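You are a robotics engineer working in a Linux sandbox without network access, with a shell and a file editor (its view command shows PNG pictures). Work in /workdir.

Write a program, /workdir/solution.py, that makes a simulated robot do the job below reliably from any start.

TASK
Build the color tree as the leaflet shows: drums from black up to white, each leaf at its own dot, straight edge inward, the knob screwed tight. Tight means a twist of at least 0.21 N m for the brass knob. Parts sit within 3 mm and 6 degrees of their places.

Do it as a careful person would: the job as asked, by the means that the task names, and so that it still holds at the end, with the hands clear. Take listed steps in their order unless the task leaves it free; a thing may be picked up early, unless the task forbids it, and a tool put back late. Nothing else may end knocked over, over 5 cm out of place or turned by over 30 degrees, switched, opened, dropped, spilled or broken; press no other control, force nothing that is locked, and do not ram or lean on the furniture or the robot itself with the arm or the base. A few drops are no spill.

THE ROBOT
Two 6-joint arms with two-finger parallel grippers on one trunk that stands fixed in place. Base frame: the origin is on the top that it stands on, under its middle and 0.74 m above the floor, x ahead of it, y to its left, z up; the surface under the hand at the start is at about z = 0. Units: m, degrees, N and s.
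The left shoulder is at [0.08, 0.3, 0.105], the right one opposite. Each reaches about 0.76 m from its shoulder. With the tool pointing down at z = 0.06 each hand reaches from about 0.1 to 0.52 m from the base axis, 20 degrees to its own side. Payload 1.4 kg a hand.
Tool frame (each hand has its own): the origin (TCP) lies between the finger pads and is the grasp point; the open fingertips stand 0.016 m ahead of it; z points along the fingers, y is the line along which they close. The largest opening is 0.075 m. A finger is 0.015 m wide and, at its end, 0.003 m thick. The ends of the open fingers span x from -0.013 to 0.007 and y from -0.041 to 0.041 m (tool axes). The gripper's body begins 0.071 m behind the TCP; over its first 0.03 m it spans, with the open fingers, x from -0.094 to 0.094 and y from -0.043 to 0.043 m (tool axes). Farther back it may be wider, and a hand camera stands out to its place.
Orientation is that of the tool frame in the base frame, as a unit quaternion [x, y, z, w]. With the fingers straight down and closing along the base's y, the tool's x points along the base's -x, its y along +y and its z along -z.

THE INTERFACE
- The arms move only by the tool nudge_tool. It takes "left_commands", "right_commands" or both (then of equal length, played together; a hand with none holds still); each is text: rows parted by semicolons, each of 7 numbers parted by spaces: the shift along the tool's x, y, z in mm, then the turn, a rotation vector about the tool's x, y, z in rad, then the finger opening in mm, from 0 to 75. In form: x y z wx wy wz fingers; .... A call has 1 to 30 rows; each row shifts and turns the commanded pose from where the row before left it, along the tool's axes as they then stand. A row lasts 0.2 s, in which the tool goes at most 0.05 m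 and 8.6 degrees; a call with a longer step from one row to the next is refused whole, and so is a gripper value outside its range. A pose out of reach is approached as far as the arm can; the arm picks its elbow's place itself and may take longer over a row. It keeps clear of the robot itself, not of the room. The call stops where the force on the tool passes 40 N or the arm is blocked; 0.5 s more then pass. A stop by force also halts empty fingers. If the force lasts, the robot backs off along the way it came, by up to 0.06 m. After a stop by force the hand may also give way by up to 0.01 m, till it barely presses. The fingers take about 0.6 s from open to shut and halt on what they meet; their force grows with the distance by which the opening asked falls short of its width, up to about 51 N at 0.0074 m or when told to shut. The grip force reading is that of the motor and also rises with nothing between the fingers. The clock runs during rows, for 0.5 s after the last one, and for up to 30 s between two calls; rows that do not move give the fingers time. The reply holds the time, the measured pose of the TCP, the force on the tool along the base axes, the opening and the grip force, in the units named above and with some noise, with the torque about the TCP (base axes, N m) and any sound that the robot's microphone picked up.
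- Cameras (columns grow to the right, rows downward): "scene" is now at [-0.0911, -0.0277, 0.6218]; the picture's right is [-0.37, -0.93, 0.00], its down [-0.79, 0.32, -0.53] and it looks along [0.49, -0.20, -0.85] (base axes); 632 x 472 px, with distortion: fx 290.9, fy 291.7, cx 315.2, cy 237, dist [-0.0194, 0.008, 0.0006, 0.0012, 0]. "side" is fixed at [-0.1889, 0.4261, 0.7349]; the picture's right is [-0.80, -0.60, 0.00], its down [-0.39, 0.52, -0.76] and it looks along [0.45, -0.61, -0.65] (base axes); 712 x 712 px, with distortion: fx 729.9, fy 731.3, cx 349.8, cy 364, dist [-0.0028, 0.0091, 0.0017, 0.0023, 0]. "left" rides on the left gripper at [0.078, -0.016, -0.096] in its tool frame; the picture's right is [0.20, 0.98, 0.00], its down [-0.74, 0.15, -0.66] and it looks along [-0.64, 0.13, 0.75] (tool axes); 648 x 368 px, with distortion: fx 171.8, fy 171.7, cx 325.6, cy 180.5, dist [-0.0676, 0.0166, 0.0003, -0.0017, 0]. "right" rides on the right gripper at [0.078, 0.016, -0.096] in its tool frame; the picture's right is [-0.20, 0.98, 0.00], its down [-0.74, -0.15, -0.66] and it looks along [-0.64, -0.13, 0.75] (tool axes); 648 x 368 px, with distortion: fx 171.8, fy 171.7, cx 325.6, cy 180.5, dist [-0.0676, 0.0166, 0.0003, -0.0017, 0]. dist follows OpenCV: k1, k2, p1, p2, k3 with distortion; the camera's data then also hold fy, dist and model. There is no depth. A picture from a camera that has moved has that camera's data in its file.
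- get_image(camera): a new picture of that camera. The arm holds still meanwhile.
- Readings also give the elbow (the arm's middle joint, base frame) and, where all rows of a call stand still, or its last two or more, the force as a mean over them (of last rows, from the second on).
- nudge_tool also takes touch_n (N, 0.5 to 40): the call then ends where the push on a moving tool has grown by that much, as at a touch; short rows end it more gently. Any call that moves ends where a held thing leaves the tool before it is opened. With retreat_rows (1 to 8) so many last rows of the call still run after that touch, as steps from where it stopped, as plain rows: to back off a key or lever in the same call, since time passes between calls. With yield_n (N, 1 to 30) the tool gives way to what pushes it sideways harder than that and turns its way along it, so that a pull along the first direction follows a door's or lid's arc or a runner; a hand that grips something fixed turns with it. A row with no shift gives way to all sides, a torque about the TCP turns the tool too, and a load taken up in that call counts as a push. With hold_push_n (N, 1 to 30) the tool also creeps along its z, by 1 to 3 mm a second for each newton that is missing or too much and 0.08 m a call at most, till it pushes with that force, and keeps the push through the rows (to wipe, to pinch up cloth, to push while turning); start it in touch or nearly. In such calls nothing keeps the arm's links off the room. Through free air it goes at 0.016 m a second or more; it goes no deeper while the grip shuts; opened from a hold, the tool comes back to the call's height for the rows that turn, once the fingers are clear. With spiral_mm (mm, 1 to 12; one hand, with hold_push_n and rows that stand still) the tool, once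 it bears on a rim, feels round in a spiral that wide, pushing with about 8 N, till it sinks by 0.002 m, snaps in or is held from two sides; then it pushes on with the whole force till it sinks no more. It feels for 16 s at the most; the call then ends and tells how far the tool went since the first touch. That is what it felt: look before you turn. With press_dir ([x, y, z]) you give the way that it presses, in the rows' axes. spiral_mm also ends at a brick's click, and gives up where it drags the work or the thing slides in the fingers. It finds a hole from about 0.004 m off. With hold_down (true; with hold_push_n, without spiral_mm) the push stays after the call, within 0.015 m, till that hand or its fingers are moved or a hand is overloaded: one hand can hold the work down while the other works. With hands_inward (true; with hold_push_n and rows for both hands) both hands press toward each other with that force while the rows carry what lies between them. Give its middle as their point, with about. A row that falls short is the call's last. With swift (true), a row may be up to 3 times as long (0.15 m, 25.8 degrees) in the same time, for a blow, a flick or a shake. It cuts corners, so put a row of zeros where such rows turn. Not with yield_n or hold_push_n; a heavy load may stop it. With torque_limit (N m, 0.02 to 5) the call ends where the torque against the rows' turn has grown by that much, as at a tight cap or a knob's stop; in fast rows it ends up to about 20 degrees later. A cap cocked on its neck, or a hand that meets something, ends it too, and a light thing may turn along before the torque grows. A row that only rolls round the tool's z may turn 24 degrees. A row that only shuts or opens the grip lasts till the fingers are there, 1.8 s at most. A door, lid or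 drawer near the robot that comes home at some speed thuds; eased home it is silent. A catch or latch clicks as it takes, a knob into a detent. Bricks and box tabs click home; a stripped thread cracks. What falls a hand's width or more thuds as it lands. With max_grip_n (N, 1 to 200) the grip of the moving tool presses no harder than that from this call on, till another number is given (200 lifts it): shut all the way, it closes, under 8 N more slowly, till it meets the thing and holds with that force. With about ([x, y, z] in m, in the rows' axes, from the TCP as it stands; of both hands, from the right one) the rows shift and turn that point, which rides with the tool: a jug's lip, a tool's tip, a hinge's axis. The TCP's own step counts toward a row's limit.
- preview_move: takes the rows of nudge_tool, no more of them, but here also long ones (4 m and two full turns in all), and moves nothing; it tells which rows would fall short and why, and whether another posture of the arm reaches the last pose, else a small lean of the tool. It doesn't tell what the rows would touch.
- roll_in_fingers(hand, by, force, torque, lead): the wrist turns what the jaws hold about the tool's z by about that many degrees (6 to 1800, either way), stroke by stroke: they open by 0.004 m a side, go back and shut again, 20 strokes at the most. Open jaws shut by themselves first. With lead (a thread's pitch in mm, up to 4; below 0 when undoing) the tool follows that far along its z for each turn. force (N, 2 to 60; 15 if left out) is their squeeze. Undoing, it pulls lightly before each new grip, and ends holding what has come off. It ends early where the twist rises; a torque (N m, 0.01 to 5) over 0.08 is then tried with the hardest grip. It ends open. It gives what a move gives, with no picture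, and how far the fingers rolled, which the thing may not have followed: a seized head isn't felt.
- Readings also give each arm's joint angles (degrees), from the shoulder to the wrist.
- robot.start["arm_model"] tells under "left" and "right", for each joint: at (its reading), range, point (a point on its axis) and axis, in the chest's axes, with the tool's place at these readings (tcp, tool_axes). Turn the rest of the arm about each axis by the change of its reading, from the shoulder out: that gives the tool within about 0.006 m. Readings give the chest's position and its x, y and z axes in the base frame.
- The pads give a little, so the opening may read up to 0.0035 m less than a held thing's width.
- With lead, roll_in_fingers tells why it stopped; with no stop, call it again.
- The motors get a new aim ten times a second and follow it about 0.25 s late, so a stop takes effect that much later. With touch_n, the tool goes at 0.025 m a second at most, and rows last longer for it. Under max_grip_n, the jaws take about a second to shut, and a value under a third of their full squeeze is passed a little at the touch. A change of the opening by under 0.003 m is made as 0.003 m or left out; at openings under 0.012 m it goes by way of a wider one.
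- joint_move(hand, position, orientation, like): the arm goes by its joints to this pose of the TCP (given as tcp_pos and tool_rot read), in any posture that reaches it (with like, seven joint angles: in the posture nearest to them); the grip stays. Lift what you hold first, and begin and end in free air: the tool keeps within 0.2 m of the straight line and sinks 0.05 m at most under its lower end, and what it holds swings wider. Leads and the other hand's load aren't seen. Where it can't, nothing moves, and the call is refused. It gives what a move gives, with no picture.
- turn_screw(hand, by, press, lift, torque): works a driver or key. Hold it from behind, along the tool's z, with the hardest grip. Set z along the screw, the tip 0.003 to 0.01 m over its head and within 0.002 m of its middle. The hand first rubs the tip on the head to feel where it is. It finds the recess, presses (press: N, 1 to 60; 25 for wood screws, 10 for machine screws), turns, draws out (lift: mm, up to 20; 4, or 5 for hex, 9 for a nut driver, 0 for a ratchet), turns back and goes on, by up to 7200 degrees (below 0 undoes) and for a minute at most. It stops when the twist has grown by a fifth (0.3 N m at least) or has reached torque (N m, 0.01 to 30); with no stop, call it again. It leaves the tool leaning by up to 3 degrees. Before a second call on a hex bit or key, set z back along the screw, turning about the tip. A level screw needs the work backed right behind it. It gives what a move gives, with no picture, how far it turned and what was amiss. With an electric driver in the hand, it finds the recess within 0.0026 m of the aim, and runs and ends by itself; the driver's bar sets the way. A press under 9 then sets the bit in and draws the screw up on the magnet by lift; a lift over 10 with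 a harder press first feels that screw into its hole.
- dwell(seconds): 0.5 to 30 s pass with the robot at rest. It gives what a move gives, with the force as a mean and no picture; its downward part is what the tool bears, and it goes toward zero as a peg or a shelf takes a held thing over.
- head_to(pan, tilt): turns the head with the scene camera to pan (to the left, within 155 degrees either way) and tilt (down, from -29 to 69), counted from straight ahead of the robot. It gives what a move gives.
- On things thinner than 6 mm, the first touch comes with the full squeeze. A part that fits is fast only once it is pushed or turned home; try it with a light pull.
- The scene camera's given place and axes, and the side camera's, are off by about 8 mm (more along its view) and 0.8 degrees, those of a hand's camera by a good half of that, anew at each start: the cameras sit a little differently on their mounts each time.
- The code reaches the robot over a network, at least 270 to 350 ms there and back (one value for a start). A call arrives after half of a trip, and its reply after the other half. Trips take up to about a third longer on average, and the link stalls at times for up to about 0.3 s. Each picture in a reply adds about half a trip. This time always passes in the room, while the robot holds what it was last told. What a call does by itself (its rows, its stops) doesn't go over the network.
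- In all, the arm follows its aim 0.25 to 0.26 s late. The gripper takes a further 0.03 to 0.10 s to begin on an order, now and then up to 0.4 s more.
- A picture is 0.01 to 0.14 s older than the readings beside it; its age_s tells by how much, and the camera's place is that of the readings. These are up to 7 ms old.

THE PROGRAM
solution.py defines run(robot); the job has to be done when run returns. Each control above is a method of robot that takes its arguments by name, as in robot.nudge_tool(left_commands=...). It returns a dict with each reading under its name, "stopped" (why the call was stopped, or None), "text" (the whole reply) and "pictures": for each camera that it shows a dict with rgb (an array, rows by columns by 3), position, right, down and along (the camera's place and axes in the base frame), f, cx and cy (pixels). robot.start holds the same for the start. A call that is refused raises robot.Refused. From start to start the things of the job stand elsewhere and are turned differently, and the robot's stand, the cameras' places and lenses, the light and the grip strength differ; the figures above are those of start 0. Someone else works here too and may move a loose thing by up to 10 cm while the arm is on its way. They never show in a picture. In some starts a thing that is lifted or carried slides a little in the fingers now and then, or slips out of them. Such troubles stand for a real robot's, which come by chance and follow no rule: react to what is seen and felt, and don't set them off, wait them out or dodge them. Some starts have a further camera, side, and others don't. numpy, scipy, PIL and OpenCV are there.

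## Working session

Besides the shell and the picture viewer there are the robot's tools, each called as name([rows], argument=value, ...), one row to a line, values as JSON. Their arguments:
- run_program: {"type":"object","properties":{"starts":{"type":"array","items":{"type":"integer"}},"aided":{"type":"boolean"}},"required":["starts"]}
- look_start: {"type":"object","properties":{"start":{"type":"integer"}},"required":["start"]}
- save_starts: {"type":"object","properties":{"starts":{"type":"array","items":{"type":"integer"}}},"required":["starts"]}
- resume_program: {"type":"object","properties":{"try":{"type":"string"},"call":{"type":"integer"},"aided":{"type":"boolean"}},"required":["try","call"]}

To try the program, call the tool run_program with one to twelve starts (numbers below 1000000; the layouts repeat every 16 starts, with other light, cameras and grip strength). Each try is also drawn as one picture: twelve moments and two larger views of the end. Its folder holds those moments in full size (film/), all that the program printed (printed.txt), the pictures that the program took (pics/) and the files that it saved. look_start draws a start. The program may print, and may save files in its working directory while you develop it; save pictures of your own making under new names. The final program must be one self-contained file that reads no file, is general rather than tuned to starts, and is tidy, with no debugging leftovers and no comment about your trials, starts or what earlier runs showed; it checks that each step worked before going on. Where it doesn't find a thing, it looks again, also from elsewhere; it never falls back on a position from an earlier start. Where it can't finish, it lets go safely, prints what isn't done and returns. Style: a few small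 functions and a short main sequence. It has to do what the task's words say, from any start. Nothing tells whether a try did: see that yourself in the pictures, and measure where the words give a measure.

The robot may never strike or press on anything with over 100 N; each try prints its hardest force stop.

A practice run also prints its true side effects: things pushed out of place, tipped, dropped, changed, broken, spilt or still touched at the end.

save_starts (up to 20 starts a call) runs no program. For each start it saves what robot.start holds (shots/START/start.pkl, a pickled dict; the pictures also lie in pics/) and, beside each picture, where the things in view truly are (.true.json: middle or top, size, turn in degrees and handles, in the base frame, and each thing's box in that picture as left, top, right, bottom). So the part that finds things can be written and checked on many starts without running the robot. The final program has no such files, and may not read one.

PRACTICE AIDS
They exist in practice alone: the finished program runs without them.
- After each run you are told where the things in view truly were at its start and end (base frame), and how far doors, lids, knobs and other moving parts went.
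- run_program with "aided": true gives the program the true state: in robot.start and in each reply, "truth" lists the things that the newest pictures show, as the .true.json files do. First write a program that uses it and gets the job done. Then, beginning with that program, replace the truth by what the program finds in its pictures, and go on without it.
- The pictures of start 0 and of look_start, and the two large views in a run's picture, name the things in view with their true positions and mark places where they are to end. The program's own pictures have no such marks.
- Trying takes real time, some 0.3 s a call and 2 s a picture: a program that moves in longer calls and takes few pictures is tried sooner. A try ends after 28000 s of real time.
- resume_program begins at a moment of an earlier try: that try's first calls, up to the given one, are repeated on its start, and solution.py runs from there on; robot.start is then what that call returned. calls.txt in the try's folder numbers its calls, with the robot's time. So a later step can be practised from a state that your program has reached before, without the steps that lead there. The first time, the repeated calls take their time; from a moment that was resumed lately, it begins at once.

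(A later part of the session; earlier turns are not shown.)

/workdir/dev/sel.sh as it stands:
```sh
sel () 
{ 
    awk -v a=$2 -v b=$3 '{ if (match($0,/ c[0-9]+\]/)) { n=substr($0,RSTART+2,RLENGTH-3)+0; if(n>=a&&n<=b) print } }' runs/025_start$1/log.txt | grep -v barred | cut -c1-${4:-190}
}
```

run_program(starts=[80,81,82,83,85,86,88,90,92,93,94,95], aided=true)

```text
start 80: the program ran to its end; ended at 1914 s after 750 calls; force stops 0; side effects: none; picture: runs/026_start80/film.png
truly, at the start (base frame, m): color tree foot middle [0.284, -0.171, 0.087], turned 177.0 degrees; black drum middle [0.264, -0.345, 0.016], turned 128.0 degrees; dark grey drum middle [0.125, 0.059, 0.014], turned 165.0 degrees; light grey drum middle [0.25, -0.424, 0.016], turned 37.0 degrees; white drum middle [0.23, -0.03, 0.015], turned 175.0 degrees; green hue leaf middle [0.425, 0.122, 0.075], turned 24.0 degrees; red hue leaf middle [0.444, 0.08, 0.076], turned 24.0 degrees; purple hue leaf middle [0.463, 0.039, 0.076], turned 24.0 degrees; yellow hue leaf middle [0.482, -0.003, 0.075], turned 24.0 degrees; blue hue leaf middle [0.376, -0.348, 0.076], turned 35.0 degrees; pink hue leaf middle [0.403, -0.386, 0.075], turned 35.0 degrees; orange hue leaf middle [0.43, -0.423, 0.075], turned 35.0 degrees; teal hue leaf middle [0.448, -0.467, 0.075], turned 35.0 degrees; top disc middle [0.238, 0.185, 0.007], turned -54.0 degrees; brass knob middle [0.296, -0.579, 0.009], turned 91.0 degrees; leaf holder middle [0.434, 0.051, 0.012], turned -66.0 degrees
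truly, at the end (base frame, m): color tree foot middle [0.281, -0.177, 0.087], turned -162.0 degrees; black drum middle [0.282, -0.177, 0.041], turned -141.0 degrees; dark grey drum middle [0.281, -0.177, 0.071], turned 78.0 degrees; light grey drum middle [0.281, -0.176, 0.101], turned 128.0 degrees; white drum middle [0.281, -0.177, 0.131], turned 139.0 degrees; green hue leaf middle [0.251, -0.236, 0.078], turned -117.0 degrees; red hue leaf middle [0.261, -0.114, 0.078], turned 108.0 degrees; purple hue leaf middle [0.344, -0.157, 0.078], turned 18.0 degrees; yellow hue leaf middle [0.218, -0.197, 0.078], turned -162.0 degrees; blue hue leaf middle [0.34, -0.207, 0.078], turned -27.0 degrees; pink hue leaf middle [0.312, -0.118, 0.078], turned 63.0 degrees; orange hue leaf middle [0.223, -0.147, 0.078], turned 153.0 degrees; teal hue leaf middle [0.298, -0.23, 0.078], turned -72.0 degrees; top disc middle [0.281, -0.177, 0.153], turned -42.0 degrees; brass knob middle [0.281, -0.177, 0.169], turned -100.0 degrees; leaf holder middle [0.399, -0.417, 0.012], turned -55.0 degrees
[187s c61] TROUBLE the dark grey drum is not where it was
[1428s c558] missed rod disc [  1.5  -0.3 171.   -0.    0.7  19.8]
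[1498s c589] tighten right 25 75.160 -90.000
[1908s c738] tight 2144.530 0.000
[1914s c741] believed ye0.3 gr0.8 te0.1 bl0.3 pu0.0 pi0.0 re0.3 or0.8 retakes 0
[1914s c741] true ye0.5 gr0.2 te0.3 bl0.2 pu0.5 pi1.1 re0.5 or0.8 [0.041, 0.071, 0.101, 0.131, 0.153, 0.169]
The colour tree is built.

start 81: the program ran to its end; ended at 847 s after 337 calls; force stops 0; side effects: none; picture: runs/026_start81/film.png
truly, at the start (base frame, m): color tree foot middle [0.361, 0.021, 0.087], turned 168.0 degrees; black drum middle [0.231, -0.156, 0.016], turned 64.0 degrees; dark grey drum middle [0.227, 0.193, 0.014], turned -80.0 degrees; light grey drum middle [0.145, -0.219, 0.016], turned 146.0 degrees; white drum middle [0.188, 0.12, 0.015], turned -34.0 degrees; green hue leaf middle [0.386, 0.323, 0.075], turned 2.0 degrees; red hue leaf middle [0.387, 0.277, 0.076], turned 2.0 degrees; purple hue leaf middle [0.389, 0.231, 0.076], turned 2.0 degrees; yellow hue leaf middle [0.391, 0.185, 0.075], turned 2.0 degrees; blue hue leaf middle [0.472, -0.14, 0.076], turned -1.0 degrees; pink hue leaf middle [0.472, -0.185, 0.075], turned -1.0 degrees; orange hue leaf middle [0.471, -0.231, 0.075], turned -1.0 degrees; teal hue leaf middle [0.46, -0.283, 0.075], turned -1.0 degrees; top disc middle [0.256, 0.312, 0.007], turned 62.0 degrees; brass knob middle [0.313, -0.173, 0.009], turned -155.0 degrees; leaf holder middle [0.367, 0.253, 0.012], turned -88.0 degrees
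truly, at the end (base frame, m): color tree foot middle [0.362, 0.021, 0.087], turned 168.0 degrees; black drum middle [0.362, 0.021, 0.042], turned 89.0 degrees; dark grey drum middle [0.362, 0.021, 0.071], turned -82.0 degrees; light grey drum middle [0.262, -0.094, 0.016], turned -62.0 degrees; white drum middle [0.188, 0.12, 0.015], turned -34.0 degrees; green hue leaf middle [0.386, 0.323, 0.075], turned 2.0 degrees; red hue leaf middle [0.387, 0.277, 0.076], turned 2.0 degrees; purple hue leaf middle [0.389, 0.231, 0.076], turned 2.0 degrees; yellow hue leaf middle [0.391, 0.185, 0.075], turned 2.0 degrees; blue hue leaf middle [0.472, -0.14, 0.076], turned -1.0 degrees; pink hue leaf middle [0.472, -0.185, 0.075], turned -1.0 degrees; orange hue leaf middle [0.471, -0.231, 0.075], turned -1.0 degrees; teal hue leaf middle [0.46, -0.283, 0.075], turned -1.0 degrees; top disc middle [0.256, 0.312, 0.007], turned 62.0 degrees; brass knob middle [0.313, -0.173, 0.009], turned -155.0 degrees; leaf holder middle [0.367, 0.253, 0.012], turned -88.0 degrees
] missed rod light grey [ -0.2   0.4 172.4   1.5   0.6  79.9]
[517s c199] missed rod light grey [  0.7   0.4 172.8   1.4   1.   80.2]
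[532s c205] missed rod light grey [ -0.5   0.7 172.5   0.9   0.8  80.4]
[546s c211] missed rod light grey [ -3.4   1.7 173.4   1.3   0.8  79.9]
[550s c212] TROUBLE the light grey drum does not go onto the rod
[565s c218] missed rod light grey [ -0.5   0.4 171.4   1.1   0.5  79.8]
[580s c224] missed rod light grey [ -2.3  -0.6 171.4   1.4   0.5  79.7]
[595s c230] missed rod light grey [  0.3  -0.1 174.    1.6   0.4  79.7]
[610s c236] missed rod light grey [  0.7   0.3 172.4   0.8   0.8  79.9]
[624s c242] missed rod light grey [ -1.1   0.9 172.5   1.    0.7  89.5]
[639s c248] missed rod light grey [ -2.1   0.7 172.4   1.1   0.5  88.4]
[642s c249] TROUBLE the light grey drum does not go onto the rod
[658s c255] missed rod light grey [ -1.1   0.6 171.6   1.1   0.6  91.1]
[672s c261] missed rod light grey [ -2.6   0.3 172.1   1.5   0.3  90.8]
[688s c267] missed rod light grey [  0.3  -0.3 173.3   1.4   0.6  90.8]
[702s c273] missed rod light grey [  1.2  -0.4 171.5   1.2   0.7  90.9]
[717s c279] missed rod light grey [ -1.3   1.5 172.8   1.1   0.7  91.2]
[732s c285] missed rod light grey [ -2.    1.  172.1   0.8   0.7  90.9]
[736s c286] TROUBLE the light grey drum does not go onto the rod
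[750s c292] missed rod light grey [ -0.6   0.2 172.8   1.3   0.6  91. ]
[765s c298] missed rod light grey [ -0.7  -0.9 171.7   1.1   0.3  90.9]
[780s c304] missed rod light grey [  0.   -0.7 173.3   1.5   0.4  91. ]
[795s c310] missed rod light grey [  1.3   0.  171.5   1.    0.7  91.4]
[810s c316] missed rod light grey [ -0.7   2.  171.4   1.    0.5  91. ]
[825s c322] missed rod light grey [ -2.1   1.  173.2   0.9   0.4  90.8]
[828s c323] TROUBLE the light grey drum does not go onto the rod
Giving up: the light grey drum does not go onto the rod
[847s c329] believed retakes 0
[847s c329] true ye177.0 gr347.2 te272.7 bl129.0 pu226.9 pi248.1 re191.8 or339.8 [0.042, 0.071, 0.016, 0.015, 0.007, 0.009]
Not done: the light grey drum is not in its place; the white drum is not in its place; the disc is not in its place; the knob is not in its place; the yellow leaf is not in its place; the green leaf is not in its place; the teal leaf is not in its place; the blue leaf is not in its place; the purple leaf is not in its place; the pink leaf is not in its place; the red leaf is not in its place; the orange leaf is not in its place; the knob is not tight

start 82: the program ran to its end; ended at 1852 s after 736 calls; force stops 0; side effects: none; picture: runs/026_start82/film.png
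truly, at the start (base frame, m): color tree foot middle [0.401, -0.156, 0.087], turned 179.0 degrees; black drum middle [0.2, -0.158, 0.016], turned -107.0 degrees; dark grey drum middle [0.168, 0.097, 0.014], turned 144.0 degrees; light grey drum middle [0.24, -0.275, 0.016], turned -3.0 degrees; white drum middle [0.2, -0.039, 0.015], turned -178.0 degrees; green hue leaf middle [0.401, 0.142, 0.075], turned 8.0 degrees; red hue leaf middle [0.408, 0.096, 0.076], turned 8.0 degrees; purple hue leaf middle [0.414, 0.051, 0.076], turned 8.0 degrees; yellow hue leaf middle [0.421, 0.005, 0.075], turned 8.0 degrees; blue hue leaf middle [0.378, -0.362, 0.076], turned -2.0 degrees; pink hue leaf middle [0.376, -0.408, 0.075], turned -2.0 degrees; orange hue leaf middle [0.374, -0.454, 0.075], turned -2.0 degrees; teal hue leaf middle [0.361, -0.499, 0.075], turned -2.0 degrees; top disc middle [0.177, 0.209, 0.007], turned 155.0 degrees; brass knob middle [0.219, -0.423, 0.009], turned -82.0 degrees; leaf holder middle [0.39, 0.071, 0.012], turned -82.0 degrees
truly, at the end (base frame, m): color tree foot middle [0.383, -0.157, 0.087], turned -146.0 degrees; black drum middle [0.383, -0.157, 0.041], turned -45.0 degrees; dark grey drum middle [0.384, -0.157, 0.071], turned 126.0 degrees; light grey drum middle [0.384, -0.157, 0.101], turned 96.0 degrees; white drum middle [0.384, -0.156, 0.131], turned 176.0 degrees; green hue leaf middle [0.371, -0.222, 0.078], turned -101.0 degrees; red hue leaf middle [0.347, -0.102, 0.078], turned 123.0 degrees; purple hue leaf middle [0.438, -0.12, 0.078], turned 34.0 degrees; yellow hue leaf middle [0.328, -0.193, 0.078], turned -146.0 degrees; blue hue leaf middle [0.448, -0.17, 0.078], turned -11.0 degrees; pink hue leaf middle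 [0.396, -0.092, 0.078], turned 79.0 degrees; orange hue leaf middle [0.319, -0.144, 0.078], turned 169.0 degrees; teal hue leaf middle [0.414, -0.203, 0.078], turned -56.0 degrees; top disc middle [0.383, -0.156, 0.153], turned 46.0 degrees; brass knob middle [0.383, -0.157, 0.169], turned 61.0 degrees; set square middle [0.069, 0.669, 0.187], turned 104.0 degrees
[1277s c510] retake orange 2.360
[1410s c563] missed rod knob [  1.4  -0.8 170.5   0.3   0.5  65.6]
[1431s c573] tighten right 25 68.874 -90.000
[1847s c725] tight 2158.961 -0.010
[1852s c728] believed ye0.1 gr0.4 te0.0 bl0.3 pu0.3 pi0.4 re0.5 or0.0 retakes 1
[1852s c728] true ye1.0 gr0.6 te0.0 bl0.5 pu0.3 pi0.5 re1.0 or0.9 [0.041, 0.071, 0.101, 0.131, 0.153, 0.169]
The colour tree is built.

start 83: the simulator could not run this start; take another

start 85: the program ran to its end; ended at 541 s after 210 calls; force stops 0; side effects: none; picture: runs/026_start85/film.png
truly, at the start (base frame, m): color tree foot middle [0.412, -0.213, 0.087], turned 6.0 degrees; black drum middle [0.252, -0.422, 0.016], turned 137.0 degrees; dark grey drum middle [0.101, -0.044, 0.014], turned 120.0 degrees; light grey drum middle [0.185, -0.45, 0.016], turned 172.0 degrees; white drum middle [0.227, -0.179, 0.015], turned 14.0 degrees; green hue leaf middle [0.448, 0.109, 0.075], turned -11.0 degrees; red hue leaf middle [0.438, 0.064, 0.076], turned -11.0 degrees; purple hue leaf middle [0.43, 0.018, 0.076], turned -11.0 degrees; yellow hue leaf middle [0.421, -0.027, 0.075], turned -11.0 degrees; blue hue leaf middle [0.399, -0.387, 0.076], turned -7.0 degrees; pink hue leaf middle [0.394, -0.433, 0.075], turned -7.0 degrees; orange hue leaf middle [0.389, -0.479, 0.075], turned -7.0 degrees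; teal hue leaf middle [0.373, -0.523, 0.075], turned -7.0 degrees; top disc middle [0.122, -0.181, 0.007], turned -138.0 degrees; brass knob middle [0.116, -0.474, 0.009], turned -137.0 degrees; leaf holder middle [0.413, 0.045, 0.012], turned -101.0 degrees
truly, at the end (base frame, m): color tree foot middle [0.404, -0.208, 0.087], turned 73.0 degrees; black drum middle [0.404, -0.208, 0.042], turned -50.0 degrees; dark grey drum middle [0.404, -0.209, 0.071], turned 68.0 degrees; light grey drum middle [0.404, -0.208, 0.101], turned -115.0 degrees; white drum middle [0.404, -0.209, 0.132], turned 18.0 degrees; green hue leaf middle [0.448, 0.109, 0.075], turned -11.0 degrees; red hue leaf middle [0.438, 0.064, 0.076], turned -11.0 degrees; purple hue leaf middle [0.43, 0.018, 0.076], turned -11.0 degrees; yellow hue leaf middle [0.421, -0.027, 0.075], turned -11.0 degrees; blue hue leaf middle [0.346, -0.239, 0.078], turned -152.0 degrees; pink hue leaf middle [0.394, -0.433, 0.075], turned -7.0 degrees; orange hue leaf middle [0.389, -0.479, 0.075], turned -7.0 degrees; teal hue leaf middle [0.31, -0.038, 0.002], turned -163.0 degrees; top disc middle [0.122, -0.181, 0.007], turned -138.0 degrees; brass knob middle [0.116, -0.474, 0.009], turned -137.0 degrees; set square middle [0.069, 0.619, 0.187], turned 104.0 degrees
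[536s c202]   ! left [] stopped in row 9 (left hand): the held thing left the tool; the comman
Giving up: the teal leaf slipped out of the fingers
[540s c204] believed bl0.1 retakes 0
[540s c204] true ye117.9 gr269.4 te176.3 bl0.3 pu292.6 pi171.7 re292.8 or310.8 [0.042, 0.071, 0.101, 0.132, 0.007, 0.009]
Not done: the disc is not in its place; the knob is not in its place; the yellow leaf is not in its place; the green leaf is not in its place; the teal leaf is not in its place; the purple leaf is not in its place; the pink leaf is not in its place; the red leaf is not in its place; the orange leaf is not in its place; the knob is not tight

start 86: the program ran to its end; ended at 1832 s after 748 calls; force stops 0; side effects: none; picture: runs/026_start86/film.png
truly, at the start (base frame, m): color tree foot middle [0.414, -0.006, 0.087], turned 179.0 degrees; black drum middle [0.168, -0.127, 0.016], turned 113.0 degrees; dark grey drum middle [0.254, 0.148, 0.014], turned -54.0 degrees; light grey drum middle [0.194, -0.25, 0.016], turned -49.0 degrees; white drum middle [0.173, 0.108, 0.015], turned -77.0 degrees; green hue leaf middle [0.453, 0.345, 0.075], turned -15.0 degrees; red hue leaf middle [0.441, 0.301, 0.076], turned -15.0 degrees; purple hue leaf middle [0.429, 0.256, 0.076], turned -15.0 degrees; yellow hue leaf middle [0.418, 0.212, 0.075], turned -15.0 degrees; blue hue leaf middle [0.312, -0.211, 0.076], turned 8.0 degrees; pink hue leaf middle [0.318, -0.256, 0.075], turned 8.0 degrees; orange hue leaf middle [0.324, -0.301, 0.075], turned 7.0 degrees; teal hue leaf middle [0.32, -0.348, 0.075], turned 8.0 degrees; top disc middle [0.294, 0.379, 0.007], turned 65.0 degrees; brass knob middle [0.141, -0.324, 0.009], turned 60.0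 degrees; leaf holder middle [0.3, -0.282, 0.012], turned -82.0 degrees
truly, at the end (base frame, m): color tree foot middle [0.402, -0.017, 0.087], turned -103.0 degrees; black drum middle [0.402, -0.018, 0.041], turned -132.0 degrees; dark grey drum middle [0.402, -0.017, 0.071], turned 53.0 degrees; light grey drum middle [0.402, -0.017, 0.101], turned 74.0 degrees; white drum middle [0.402, -0.018, 0.131], turned -34.0 degrees; green hue leaf middle [0.437, -0.074, 0.078], turned -58.0 degrees; red hue leaf middle [0.338, -0.002, 0.078], turned 167.0 degrees; purple hue leaf middle [0.417, 0.047, 0.078], turned 77.0 degrees; yellow hue leaf middle [0.387, -0.082, 0.078], turned -103.0 degrees; blue hue leaf middle [0.458, 0.017, 0.078], turned 32.0 degrees; pink hue leaf middle [0.367, 0.039, 0.078], turned 122.0 degrees; orange hue leaf middle [0.346, -0.052, 0.078], turned -148.0 degrees; teal hue leaf middle [0.456, -0.03, 0.078], turned -13.0 degrees; top disc middle [0.402, -0.017, 0.153], turned 103.0 degrees; brass knob middle [0.402, -0.017, 0.169], turned -139.0 degrees; leaf holder middle [0.3, -0.282, 0.012], turned -82.0 degrees
[1327s c535] aside knob ('right', -40, np.int64(-35))
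[1405s c569] tighten right 35 84.924 -90.000
[1826s c726] tight 2161.830 0.020
[1832s c729] believed ye0.3 gr0.1 te0.2 bl0.3 pu0.1 pi0.7 re0.0 or0.7 retakes 0
[1832s c729] true ye0.7 gr1.0 te0.5 bl1.0 pu0.3 pi0.0 re0.3 or0.0 [0.041, 0.071, 0.101, 0.131, 0.153, 0.169]
The colour tree is built.

start 88: the program ran to its end; ended at 2015 s after 810 calls; force stops 0; side effects: none; picture: runs/026_start88/film.png
truly, at the start (base frame, m): color tree foot middle [0.253, -0.093, 0.087], turned 5.0 degrees; black drum middle [0.226, -0.294, 0.016], turned -97.0 degrees; dark grey drum middle [0.134, 0.123, 0.014], turned -153.0 degrees; light grey drum middle [0.197, -0.416, 0.016], turned 57.0 degrees; white drum middle [0.175, 0.056, 0.015], turned -156.0 degrees; green hue leaf middle [0.496, 0.23, 0.075], turned -19.0 degrees; red hue leaf middle [0.481, 0.186, 0.076], turned -19.0 degrees; purple hue leaf middle [0.466, 0.143, 0.076], turned -19.0 degrees; yellow hue leaf middle [0.452, 0.099, 0.075], turned -19.0 degrees; blue hue leaf middle [0.447, -0.296, 0.076], turned -18.0 degrees; pink hue leaf middle [0.433, -0.34, 0.075], turned -18.0 degrees; orange hue leaf middle [0.419, -0.384, 0.075], turned -18.0 degrees; teal hue leaf middle [0.395, -0.424, 0.075], turned -18.0 degrees; top disc middle [0.188, 0.318, 0.007], turned -63.0 degrees; brass knob middle [0.229, -0.48, 0.009], turned 23.0 degrees; leaf holder middle [0.454, 0.171, 0.012], turned -109.0 degrees
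truly, at the end (base frame, m): color tree foot middle [0.24, -0.103, 0.087], turned 165.0 degrees; black drum middle [0.241, -0.103, 0.041], turned 177.0 degrees; dark grey drum middle [0.24, -0.103, 0.071], turned -40.0 degrees; light grey drum middle [0.24, -0.102, 0.101], turned 11.0 degrees; white drum middle [0.24, -0.103, 0.131], turned -20.0 degrees; green hue leaf middle [0.184, -0.136, 0.078], turned -150.0 degrees; red hue leaf middle [0.257, -0.039, 0.078], turned 75.0 degrees; purple hue leaf middle [0.304, -0.119, 0.078], turned -15.0 degrees; yellow hue leaf middle [0.176, -0.086, 0.078], turned 165.0 degrees; blue hue leaf middle [0.274, -0.159, 0.078], turned -60.0 degrees; pink hue leaf middle [0.297, -0.069, 0.078], turned 30.0 degrees; orange hue leaf middle [0.207, -0.046, 0.078], turned 120.0 degrees; teal hue leaf middle [0.226, -0.156, 0.078], turned -105.0 degrees; top disc middle [0.24, -0.102, 0.153], turned -75.0 degrees; brass knob middle [0.24, -0.103, 0.169], turned -148.0 degrees; set square middle [0.069, 0.719, 0.187], turned 104.0 degrees
[1453s c583] TROUBLE the right arm cannot get there
[1469s c589] aside disc ('left', 40, np.int64(-20))
[1598s c646] tighten right 20 92.845 -90.000
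[2008s c796] tight 2157.609 0.020
[2014s c799] believed ye0.0 gr0.3 te0.2 bl0.3 pu0.1 pi0.0 re0.2 or0.3 retakes 0
[2014s c799] true ye0.3 gr1.2 te0.7 bl1.5 pu1.1 pi1.0 re0.3 or0.2 [0.041, 0.071, 0.101, 0.131, 0.153, 0.169]
The colour tree is built.

start 90: the program ran to its end; ended at 957 s after 400 calls; force stops 0; side effects: none; picture: runs/026_start90/film.png
truly, at the start (base frame, m): color tree foot middle [0.24, -0.192, 0.087], turned -89.0 degrees; black drum middle [0.187, -0.469, 0.016], turned 73.0 degrees; dark grey drum middle [0.182, 0.069, 0.014], turned -104.0 degrees; light grey drum middle [0.255, -0.528, 0.016], turned -169.0 degrees; white drum middle [0.104, -0.016, 0.015], turned 113.0 degrees; green hue leaf middle [0.333, 0.138, 0.075], turned -11.0 degrees; red hue leaf middle [0.324, 0.093, 0.076], turned -11.0 degrees; purple hue leaf middle [0.315, 0.048, 0.076], turned -11.0 degrees; yellow hue leaf middle [0.306, 0.003, 0.075], turned -11.0 degrees; blue hue leaf middle [0.404, -0.348, 0.076], turned 1.0 degrees; pink hue leaf middle [0.405, -0.394, 0.075], turned 1.0 degrees; orange hue leaf middle [0.405, -0.44, 0.075], turned 1.0 degrees; teal hue leaf middle [0.396, -0.487, 0.075], turned 1.0 degrees; top disc middle [0.107, 0.163, 0.007], turned -59.0 degrees; brass knob middle [0.386, -0.561, 0.009], turned -95.0 degrees; leaf holder middle [0.299, 0.075, 0.012], turned -101.0 degrees
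truly, at the end (base frame, m): color tree foot middle [0.229, -0.221, 0.087], turned 55.0 degrees; black drum middle [0.23, -0.198, 0.042], turned -126.0 degrees; dark grey drum middle [0.228, -0.221, 0.071], turned -94.0 degrees; light grey drum middle [0.229, -0.221, 0.101], turned -15.0 degrees; white drum middle [0.228, -0.221, 0.131], turned -100.0 degrees; green hue leaf middle [0.189, -0.083, 0.066], turned 108.0 degrees; red hue leaf middle [0.324, 0.093, 0.076], turned -11.0 degrees; purple hue leaf middle [0.315, 0.048, 0.076], turned -11.0 degrees; yellow hue leaf middle [0.306, 0.003, 0.075], turned -11.0 degrees; blue hue leaf middle [0.164, -0.232, 0.078], turned -170.0 degrees; pink hue leaf middle [0.405, -0.394, 0.075], turned 1.0 degrees; orange hue leaf middle [0.405, -0.44, 0.075], turned 1.0 degrees; teal hue leaf middle [0.183, -0.189, 0.078], turned 145.0 degrees; top disc middle [0.107, 0.163, 0.007], turned -59.0 degrees; brass knob middle [0.386, -0.561, 0.009], turned -95.0 degrees; set square middle [0.069, 0.619, 0.187], turned 104.0 degrees
[134s c39] TROUBLE the black drum is not where it was
[134s c40] aside black ('right', -51, np.int64(-20))
[154s c49] TROUBLE no room to set down the black drum
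[278s c99] missed rod light grey [  1.   -1.7 170.8   0.6   0.9 -67.8]
[626s c239] TROUBLE the teal leaf missed its slot
[639s c247] TROUBLE the foot is not where it was
[652s c255] TROUBLE the left arm touches something
[668s c264] TROUBLE the left arm touches something
[882s c351] TROUBLE the green leaf missed its slot
[894s c358] TROUBLE the left arm touches something
[906s c365] TROUBLE the left arm touches something
[915s c371] TROUBLE the foot is not where it was
[929s c379] TROUBLE the left arm touches something
[938s c385] TROUBLE the foot is not where it was
Giving up: the foot is not where it was
[956s c391] believed te0.3 bl0.2 retakes 0
[956s c391] true ye174.4 gr79.3 te0.6 bl0.5 pu346.0 pi196.8 re354.2 or255.8 [0.042, 0.071, 0.101, 0.131, 0.007, 0.009]
Not done: the disc is not in its place; the knob is not in its place; the yellow leaf is not in its place; the green leaf is not in its place; the purple leaf is not in its place; the pink leaf is not in its place; the red leaf is not in its place; the orange leaf is not in its place; the knob is not tight

start 92: the program ran to its end; ended at 1905 s after 771 calls; force stops 0; side effects: none; picture: runs/026_start92/film.png
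truly, at the start (base frame, m): color tree foot middle [0.255, -0.187, 0.087], turned 114.0 degrees; black drum middle [0.22, -0.381, 0.016], turned 137.0 degrees; dark grey drum middle [0.165, -0.007, 0.014], turned -36.0 degrees; light grey drum middle [0.122, -0.436, 0.016], turned 3.0 degrees; white drum middle [0.256, -0.008, 0.015], turned -97.0 degrees; green hue leaf middle [0.386, 0.161, 0.075], turned 6.0 degrees; red hue leaf middle [0.39, 0.115, 0.076], turned 6.0 degrees; purple hue leaf middle [0.395, 0.069, 0.076], turned 6.0 degrees; yellow hue leaf middle [0.4, 0.023, 0.075], turned 6.0 degrees; blue hue leaf middle [0.405, -0.393, 0.076], turned -2.0 degrees; pink hue leaf middle [0.404, -0.439, 0.075], turned -2.0 degrees; orange hue leaf middle [0.402, -0.485, 0.075], turned -2.0 degrees; teal hue leaf middle [0.39, -0.53, 0.075], turned -2.0 degrees; top disc middle [0.126, 0.159, 0.007], turned 91.0 degrees; brass knob middle [0.249, -0.59, 0.009], turned 11.0 degrees; leaf holder middle [0.372, 0.09, 0.012], turned -84.0 degrees
truly, at the end (base frame, m): color tree foot middle [0.26, -0.194, 0.087], turned 160.0 degrees; black drum middle [0.26, -0.194, 0.041], turned -59.0 degrees; dark grey drum middle [0.259, -0.193, 0.071], turned -30.0 degrees; light grey drum middle [0.26, -0.193, 0.101], turned 166.0 degrees; white drum middle [0.26, -0.194, 0.131], turned -79.0 degrees; green hue leaf middle [0.2, -0.222, 0.078], turned -155.0 degrees; red hue leaf middle [0.282, -0.132, 0.078], turned 70.0 degrees; purple hue leaf middle [0.322, -0.216, 0.078], turned -20.0 degrees; yellow hue leaf middle [0.198, -0.171, 0.078], turned 160.0 degrees; blue hue leaf middle [0.288, -0.253, 0.078], turned -65.0 degrees; pink hue leaf middle [0.319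, -0.165, 0.078], turned 25.0 degrees; orange hue leaf middle [0.232, -0.134, 0.078], turned 115.0 degrees; teal hue leaf middle [0.241, -0.246, 0.078], turned -110.0 degrees; top disc middle [0.259, -0.193, 0.153], turned 6.0 degrees; brass knob middle [0.26, -0.194, 0.169], turned -174.0 degrees; set square middle [0.069, 0.619, 0.187], turned 104.0 degrees
[211s c75] aside light grey ('right', -77, np.int64(-15))
[1411s c570] missed rod disc [  0.9   1.6 171.3  -0.7   0.1 -31.2]
[1485s c603] tighten right 25 73.449 -90.000
[1897s c757] tight 2160.507 0.030
[1904s c761] believed ye0.0 gr0.1 te0.2 bl0.1 pu0.0 pi0.0 re0.2 or0.1 retakes 0
[1904s c761] true ye0.4 gr0.2 te0.2 bl0.8 pu0.6 pi1.4 re0.6 or0.2 [0.041, 0.071, 0.101, 0.131, 0.153, 0.169]
The colour tree is built.

start 93: the program ran to its end; ended at 1923 s after 767 calls; force stops 0; side effects: none; picture: runs/026_start93/film.png
truly, at the start (base frame, m): color tree foot middle [0.182, -0.054, 0.087], turned 88.0 degrees; black drum middle [0.14, -0.201, 0.016], turned 10.0 degrees; dark grey drum middle [0.09, 0.118, 0.014], turned -12.0 degrees; light grey drum middle [0.313, -0.323, 0.016], turned -56.0 degrees; white drum middle [0.294, 0.139, 0.015], turned -149.0 degrees; green hue leaf middle [0.453, 0.122, 0.075], turned 4.0 degrees; red hue leaf middle [0.457, 0.076, 0.076], turned 4.0 degrees; purple hue leaf middle [0.46, 0.031, 0.076], turned 4.0 degrees; yellow hue leaf middle [0.464, -0.015, 0.075], turned 4.0 degrees; blue hue leaf middle [0.445, -0.191, 0.076], turned 18.0 degrees; pink hue leaf middle [0.46, -0.234, 0.075], turned 18.0 degrees; orange hue leaf middle [0.475, -0.278, 0.075], turned 18.0 degrees; teal hue leaf middle [0.479, -0.325, 0.075], turned 18.0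 degrees; top disc middle [0.26, 0.271, 0.007], turned 12.0 degrees; brass knob middle [0.181, -0.43, 0.009], turned -30.0 degrees; leaf holder middle [0.447, -0.263, 0.012], turned -72.0 degrees
truly, at the end (base frame, m): color tree foot middle [0.171, -0.069, 0.087], turned -169.0 degrees; black drum middle [0.171, -0.069, 0.041], turned 177.0 degrees; dark grey drum middle [0.171, -0.069, 0.071], turned 19.0 degrees; light grey drum middle [0.171, -0.069, 0.101], turned 115.0 degrees; white drum middle [0.171, -0.069, 0.131], turned -83.0 degrees; green hue leaf middle [0.134, -0.123, 0.078], turned -124.0 degrees; red hue leaf middle [0.159, -0.004, 0.078], turned 101.0 degrees; purple hue leaf middle [0.236, -0.057, 0.078], turned 11.0 degrees; yellow hue leaf middle [0.106, -0.081, 0.078], turned -169.0 degrees; blue hue leaf middle [0.225, -0.107, 0.078], turned -34.0 degrees; pink hue leaf middle [0.208, -0.014, 0.078], turned 56.0 degrees; orange hue leaf middle [0.117, -0.032, 0.078], turned 146.0 degrees; teal hue leaf middle [0.181, -0.124, 0.078], turned -79.0 degrees; top disc middle [0.171, -0.069, 0.153], turned 37.0 degrees; brass knob middle [0.171, -0.069, 0.169], turned 158.0 degrees; leaf holder middle [0.447, -0.263, 0.012], turned -72.0 degrees
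[124s c37] aside black ('right', 10, np.int64(0))
[1509s c602] tighten right 25 109.267 -90.000
[1917s c754] tight 2160.379 0.000
[1923s c757] believed ye1.2 gr0.3 te0.1 bl0.1 pu0.3 pi0.1 re0.3 or0.5 retakes 0
[1923s c757] true ye0.6 gr0.7 te0.8 bl1.3 pu0.6 pi0.3 re0.6 or0.7 [0.041, 0.071, 0.101, 0.131, 0.153, 0.169]
The colour tree is built.

start 94: the program ran to its end; ended at 1899 s after 757 calls; force stops 0; side effects: none; picture: runs/026_start94/film.png
truly, at the start (base frame, m): color tree foot middle [0.304, 0.154, 0.087], turned 89.0 degrees; black drum middle [0.246, -0.038, 0.016], turned -165.0 degrees; dark grey drum middle [0.167, 0.356, 0.014], turned 23.0 degrees; light grey drum middle [0.192, -0.183, 0.016], turned 11.0 degrees; white drum middle [0.24, 0.376, 0.015], turned -30.0 degrees; green hue leaf middle [0.403, 0.454, 0.075], turned 6.0 degrees; red hue leaf middle [0.408, 0.408, 0.076], turned 6.0 degrees; purple hue leaf middle [0.413, 0.362, 0.076], turned 6.0 degrees; yellow hue leaf middle [0.418, 0.317, 0.075], turned 6.0 degrees; blue hue leaf middle [0.385, -0.048, 0.076], turned -13.0 degrees; pink hue leaf middle [0.375, -0.093, 0.075], turned -13.0 degrees; orange hue leaf middle [0.365, -0.138, 0.075], turned -13.0 degrees; teal hue leaf middle [0.344, -0.18, 0.075], turned -13.0 degrees; top disc middle [-0.004, 0.461, 0.007], turned 28.0 degrees; brass knob middle [0.213, -0.25, 0.009], turned -15.0 degrees; leaf holder middle [0.39, 0.383, 0.012], turned -84.0 degrees
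truly, at the end (base frame, m): color tree foot middle [0.305, 0.143, 0.087], turned -22.0 degrees; black drum middle [0.306, 0.143, 0.041], turned 115.0 degrees; dark grey drum middle [0.305, 0.143, 0.071], turned -15.0 degrees; light grey drum middle [0.306, 0.143, 0.101], turned -100.0 degrees; white drum middle [0.306, 0.143, 0.131], turned 137.0 degrees; green hue leaf middle [0.366, 0.17, 0.078], turned 23.0 degrees; red hue leaf middle [0.281, 0.082, 0.078], turned -112.0 degrees; purple hue leaf middle [0.244, 0.167, 0.078], turned 159.0 degrees; yellow hue leaf middle [0.367, 0.119, 0.078], turned -21.0 degrees; blue hue leaf middle [0.279, 0.203, 0.078], turned 113.0 degrees; pink hue leaf middle [0.245, 0.117, 0.078], turned -157.0 degrees; orange hue leaf middle [0.332, 0.082, 0.078], turned -67.0 degrees; teal hue leaf middle [0.326, 0.195, 0.078], turned 68.0 degrees; top disc middle [0.305, 0.143, 0.153], turned -4.0 degrees; brass knob middle [0.305, 0.143, 0.169], turned 36.0 degrees; leaf holder middle [0.389, 0.383, 0.012], turned -84.0 degrees
[198s c66] aside dark grey ('left', -43, np.int64(-5))
[1354s c531] TROUBLE the disc is not where it was
[1358s c534] aside disc ('left', 92, np.int64(-10))
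[1476s c586] tighten left 25 12.285 -90.000
[1894s c738] tight 2154.244 -0.030
[1898s c741] believed ye0.3 gr0.3 te0.3 bl0.1 pu0.0 pi0.6 re0.6 or0.6 retakes 0
[1898s c741] true ye1.1 gr1.2 te0.6 bl0.8 pu0.7 pi0.8 re0.7 or1.2 [0.041, 0.071, 0.101, 0.131, 0.153, 0.169]
The colour tree is built.

start 95: the program ran to its end; ended at 1068 s after 418 calls; force stops 0; side effects: none; picture: runs/026_start95/film.png
truly, at the start (base frame, m): color tree foot middle [0.249, -0.181, 0.087], turned -3.0 degrees; black drum middle [-0.049, -0.25, 0.016], turned -38.0 degrees; dark grey drum middle [0.113, 0.046, 0.014], turned -34.0 degrees; light grey drum middle [0.057, -0.464, 0.016], turned 16.0 degrees; white drum middle [0.039, -0.141, 0.015], turned 88.0 degrees; green hue leaf middle [0.336, 0.112, 0.075], turned -3.0 degrees; red hue leaf middle [0.333, 0.067, 0.076], turned -3.0 degrees; purple hue leaf middle [0.331, 0.021, 0.076], turned -3.0 degrees; yellow hue leaf middle [0.33, -0.025, 0.075], turned -3.0 degrees; blue hue leaf middle [0.296, -0.36, 0.076], turned -15.0 degrees; pink hue leaf middle [0.283, -0.405, 0.075], turned -15.0 degrees; orange hue leaf middle [0.271, -0.449, 0.075], turned -15.0 degrees; teal hue leaf middle [0.249, -0.491, 0.075], turned -15.0 degrees; top disc middle [0.073, 0.154, 0.007], turned -32.0 degrees; brass knob middle [-0.014, -0.423, 0.009], turned -84.0 degrees; leaf holder middle [0.257, -0.421, 0.012], turned -105.0 degrees
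truly, at the end (base frame, m): color tree foot middle [0.255, -0.187, 0.087], turned -17.0 degrees; black drum middle [0.255, -0.187, 0.042], turned 96.0 degrees; dark grey drum middle [0.255, -0.187, 0.071], turned 13.0 degrees; light grey drum middle [0.255, -0.187, 0.101], turned 91.0 degrees; white drum middle [0.255, -0.188, 0.132], turned 148.0 degrees; green hue leaf middle [0.313, -0.156, 0.078], turned 28.0 degrees; red hue leaf middle [0.333, 0.066, 0.076], turned -3.0 degrees; purple hue leaf middle [0.225, 0.036, 0.002], turned -6.0 degrees; yellow hue leaf middle [0.319, -0.206, 0.078], turned -16.0 degrees; blue hue leaf middle [0.224, -0.129, 0.078], turned 118.0 degrees; pink hue leaf middle [0.283, -0.405, 0.075], turned -15.0 degrees; orange hue leaf middle [0.271, -0.449, 0.075], turned -15.0 degrees; teal hue leaf middle [0.271, -0.134, 0.078], turned 73.0 degrees; top disc middle [0.073, 0.154, 0.007], turned -32.0 degrees; brass knob middle [-0.014, -0.423, 0.009], turned -84.0 degrees; leaf holder middle [0.257, -0.421, 0.012], turned -105.0 degrees
[282s c95] aside light grey ('right', -99, np.int64(-10))
[356s c125] missed rod light grey [ -1.7  -1.8 170.6  -0.9  -0.9 160.4]
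[1062s c404]   ! right [] stopped in row 6 (right hand): the held thing left the tool; the comma
Giving up: the purple leaf slipped out of the fingers
[1067s c407] believed ye1.3 gr0.2 te0.2 bl0.1 retakes 0
[1067s c407] true ye0.9 gr0.3 te0.2 bl0.3 pu219.9 pi206.0 re330.8 or204.3 [0.042, 0.071, 0.101, 0.132, 0.007, 0.009]
Not done: the disc is not in its place; the knob is not in its place; the purple leaf is not in its place; the pink leaf is not in its place; the red leaf is not in its place; the orange leaf is not in its place; the knob is not tight
```

```bash
cd /workdir; . dev/sel.sh; sel 81 88 135 175 | grep -v -E "expect" | head -5; sed -i 's/025_start/${RUN:-026}_start/' dev/sel.sh; . dev/sel.sh; echo; sel 81 88 128 175 | grep -v -E "expect|fit #[0-9]+ [0-9]+ . (black|dark)" | head -90
```

```text
[245s c88]      right at [ 165. -209.   28.] err [0.1 0.1 0.1] 0.1 F [-0.5 -0.7 -0.6] M [-0.02, 0.04, -0.02] w 0.056 0.000
[247s c89]      right at [ 179. -204.   83.] err [-1.2  0.6 -3.2] 0.6 F [ 0.1  0.2 -0.4] M [0.01, -0.03, -0.05] w 0.056 0.000
[247s c90]   fit #56 33 r light grey 0.48/62  inn [-1.5 -1.1 -0.7 -0.   0.1  0. ]  vs truth [ 5.8 -2.6 -0.7]  tilt 0
[252s c91]      right at [ 227. -364.  377.] err [-2.8 -1.9 -4.4] 1.0 F [-0.1  1.   0.7] M [0.04, 0.03, -0.02] w 0.056 0.100
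[252s c91] carry light grey 1.155 left 40 -137.680
[259s c92]      left at [ 212. -164.   75.] err [2.6 2.7 4.2] 1.2 F [-0.3  0.7 -0.5] M [0.03, 0.01, 0.03] w 0.058 0.100
[262s c93]      left at [ 211. -168.   73.] err [ 1.7 -1.4  1.5] 0.6 F [ 1.3 -0.8  0.5] M [0.05, 0.03, -0.01] w 0.058 0.100
[262s c94] twin light grey 0.465 0.289
[262s c94]   fit #57 34 l light grey 0.46/67  inn [ 4.2  3.   2.8  0.2  0.1 -0.1]  vs truth [ 0.2 -3.7  2.8]  tilt 0
[266s c95]      left at [ 190. -184.   48.] err [ 1.8 -1.   1.8] 0.4 F [-0.2 -0.2 -0.3] M [0.04, -0.04, 0.01] w 0.058 0.200
[266s c96] twin light grey 0.442 0.319
[266s c96]   fit #58 35 l light grey 0.44/67  inn [ 1.   1.   1.1  0.   0.1 -0. ]  vs truth [ 0.2 -3.6  1.2]  tilt 0
[270s c97]      left at [ 176. -195.   26.] err [-0.1 -1.2 -0.5] 0.3 F [-0.9  1.   0.4] M [-0.02, -0.02, 0.01] w 0.058 0.000
[270s c98]   fit #59 36 l light grey 0.39/66  inn [-0.3 -0.2  1.   0.1  0.1 -0. ]  vs truth [ 0.6 -3.4  1.1]  tilt 0
[272s c99]      left at [ 176. -195.   26.] err [ 0.5 -0.3 -0.1] 0.1 F [-0.4  0.2  0.7] M [-0.01, -0.04, -0.01] w 0.037 58.600
[272s c99] grip light grey 0.037 [-0.2  1.1  1.  -0.1  0.2  0.2]
[272s c100]   fit #60 37 l light grey 0.39/44  inn [-0.8  0.8  0.3  0.  -0.  -0. ]  vs truth [ 0.  -3.9  0.4]  tilt 0
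[275s c101]      left at [ 192. -180.   61.] err [ -0.4   0.1 -12.3] 1.4 F [-2.   0.8 -0.9] M [0.01, -0.03, 0.02] w 0.037 58.900
[281s c102]      left at [360.  34. 212.] err [-0.4  1.5 -3.2] 0.5 F [-0.7  0.1 -0.5] M [0.01, -0.02, -0.01] w 0.037 58.600
[281s c103]   fit #61 38 l foot 0.58/72  inn [ 0.4  0.8 -0.1  0.  -0.  -0.1]  vs truth [ 7.3 -3.9 -0.7] [ 0.1 -0.3 -0.3] tilt 0
[281s c103]   fit #63 38 l light grey 0.24/53  inn [-4.3  0.4 -0.2  0.3 -2.2 -0.1]  vs truth [11.1 -0.6 -1.5]  tilt 1
[285s c104]      left at [358.  29. 195.] err [ 0.1  0.5 -0.4] 0.3 F [ 0.6 -0.4  1.4] M [0.04, 0.0, 0.01] w 0.037 57.600
[285s c105]   fit #64 39 l foot 0.56/72  inn [-0.   0.1 -0.2 -0.  -0.  -0.1]  vs truth [ 7.9 -3.2 -0.8] [ 0.  -0.3 -0.3] tilt 0
[285s c105]   fit #66 39 l light grey 0.29/52  inn [-0.7 -0.6  0.2  0.1 -0.5  0.1]  vs truth [11.5  0.7 -1.2]  tilt 2
[289s c106]      left at [359.  28. 194.] err [0.6 0.1 0.5] 0.1 F [-0.3 -0.5  0.1] M [0.02, -0.03, -0.01] w 0.037 58.200
[293s c107]      left at [359.  26. 187.] err [ 3.6 -4.   9.7] 2.2 F [0.5 0.5 0.9] M [0.03, -0.02, -0.02] w 0.037 57.700
[293s c107] onto light grey [ -1.8   1.6 171.2   1.    0.8  82.6]
[293s c107] missed rod light grey [ -1.8   1.6 171.2   1.    0.8  82.6]
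[296s c108]      left at [358.  27. 202.] err [-0.2 -1.1 -0. ] 0.3 F [-0.3  0.  -0.4] M [0.02, 0.0, 0.0] w 0.037 58.800
[296s c109]   fit #67 40 l foot 0.60/72  inn [-0.4 -1.   0.  -0.1  0.   0.1]  vs truth [ 8.5 -2.3 -0.6] [-0.  -0.2 -0.1] tilt 0
[296s c109]   fit #69 40 l light grey 0.33/52  inn [ 0.2  0.7  0.6 -1.7  0.5 -0. ]  vs truth [12.3  0.5 -0.6]  tilt 3
[300s c110]      left at [357.  29. 194.] err [-0.7 -0.2 -0.3] 0.1 F [ 0.1 -0.6 -0.1] M [0.0, 0.02, 0.01] w 0.037 58.400
[300s c111]   fit #70 41 l foot 0.57/72  inn [ 0.1  0.8  0.1  0.1 -0.1 -0. ]  vs truth [ 7.6 -3.9 -0.5] [ 0.1 -0.3 -0.2] tilt 0
[300s c111]   fit #72 41 l light grey 0.29/52  inn [-0.1  0.2 -0.  -0.1  0.2  0. ]  vs truth [12.9 -0.1 -0.5]  tilt 3
[303s c112]      left at [357.  29. 192.] err [-0.5  0.2 -0.4] 0.3 F [-1.3  0.9 -1. ] M [-0.02, 0.0, -0.01] w 0.037 58.300
[307s c113]      left at [359.  28. 187.] err [ 2.3 -3.8 10.7] 2.2 F [0.2 0.9 2.7] M [-0.03, 0.02, 0.0] w 0.037 58.400
[307s c113] onto light grey [ -1.6   0.3 171.9   1.2   0.1  82.6]
[307s c113] missed rod light grey [ -1.6   0.3 171.9   1.2   0.1  82.6]
[310s c114]      left at [358.  29. 200.] err [ 0.3 -0.1 -0.9] 0.1 F [-0.3  0.  -0.2] M [-0.02, -0.02, -0.02] w 0.037 58.100
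[310s c115]   fit #73 42 l foot 0.56/72  inn [ 0.   0.5  0.1  0.  -0.  -0. ]  vs truth [ 7.8 -3.6 -0.6] [ 0.1 -0.2 -0.2] tilt 0
[310s c115]   fit #75 42 l light grey 0.28/52  inn [-0.7 -0.7 -0.5  1.3  0.1  0. ]  vs truth [12.4  0.2 -1.6]  tilt 3
[314s c116]      left at [359.  27. 196.] err [ 1.3 -0.9  0.1] 0.2 F [-0.9  1.1 -0.9] M [-0.01, 0.03, -0.01] w 0.037 57.900
[314s c117]   fit #76 43 l foot 0.58/72  inn [-0.1 -0.5  0.1 -0.  -0.   0.1]  vs truth [ 8.1 -2.7 -0.6] [ 0.  -0.2 -0.1] tilt 0
[314s c117]   fit #78 43 l light grey 0.29/52  inn [-0.  -0.7  0.2 -0.1 -0.2 -0. ]  vs truth [11.6  0.6 -1.4]  tilt 2
[318s c118]      left at [358.  28. 194.] err [-0.6  0.2  0.2] 0.1 F [ 0.7 -1.  -0.3] M [0.04, 0.04, -0.03] w 0.037 57.800
[322s c119]      left at [358.  29. 187.] err [ 2.8 -3.   9.9] 2.3 F [-0.9 -0.2  1.5] M [0.01, 0.05, -0.01] w 0.037 58.100
[322s c119] onto light grey [  0.2  -0.9 171.4   1.3   0.5  82.6]
[322s c119] missed rod light grey [  0.2  -0.9 171.4   1.3   0.5  82.6]
[325s c120]      left at [358.  29. 202.] err [-0.3  1.   0.8] 0.2 F [ 1.  -0.7  0.5] M [0.01, -0.01, 0.0] w 0.037 58.100
[325s c121]   fit #79 44 l foot 0.59/72  inn [ 0.  -0.1 -0.  -0.  -0.  -0. ]  vs truth [ 7.9 -3.1 -0.7] [ 0.  -0.3 -0.2] tilt 0
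[325s c121]   fit #81 44 l light grey 0.29/52  inn [-0.1  0.2  0.2 -0.9  0.2 -0. ]  vs truth [11.6  0.6 -0.9]  tilt 3
[328s c122]      left at [359.  28. 194.] err [ 1.   0.1 -0.6] 0.4 F [-0.1 -0.1  0.6] M [0.02, 0.0, 0.0] w 0.037 58.400
[328s c123]   fit #82 45 l foot 0.58/72  inn [ 0.2  0.1  0.  -0.  -0.1 -0.1]  vs truth [ 7.7 -3.3 -0.6] [ 0.  -0.3 -0.3] tilt 0
[328s c123]   fit #84 45 l light grey 0.24/52  inn [-0.3 -0.4  0.2 -0.1  0.6 -0. ]  vs truth [11.6  1.2 -0.5]  tilt 3
[332s c124]      left at [358.  28. 193.] err [0.2 0.2 0.2] 0.1 F [0.3 0.6 1.1] M [0.01, 0.0, -0.04] w 0.037 58.500
[336s c125]      left at [358.  27. 187.] err [ 4.3 -2.7 10.5] 2.4 F [-0.8  0.4  2.9] M [0.03, -0.02, 0.02] w 0.037 57.700
[336s c125] onto light grey [ -0.3   0.5 171.9   1.2   0.8  82.6]
[336s c125] missed rod light grey [ -0.3   0.5 171.9   1.2   0.8  82.6]
[339s c126]      left at [358.  28. 200.] err [-0.3  0.1 -0.7] 0.2 F [-1.  -0.9 -1. ] M [-0.03, 0.03, 0.04] w 0.037 57.900
[339s c127]   fit #85 46 l foot 0.58/72  inn [-0.2  0.2 -0.2  0.   0.   0. ]  vs truth [ 8.1 -3.5 -0.9] [ 0.1 -0.2 -0.2] tilt 0
[339s c127]   fit #87 46 l light grey 0.28/52  inn [-0.  -0.6 -0.2  0.4 -0.6 -0. ]  vs truth [11.3  0.6 -1.1]  tilt 2
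[343s c128]      left at [358.  26. 194.] err [-0.4 -0.8 -0.4] 0.3 F [-0.3 -0.7 -0.8] M [0.01, 0.0, 0.04] w 0.037 57.500awk: fatal: cannot open file `runs/025_start81/log.txt' for reading: No such file or directory
```

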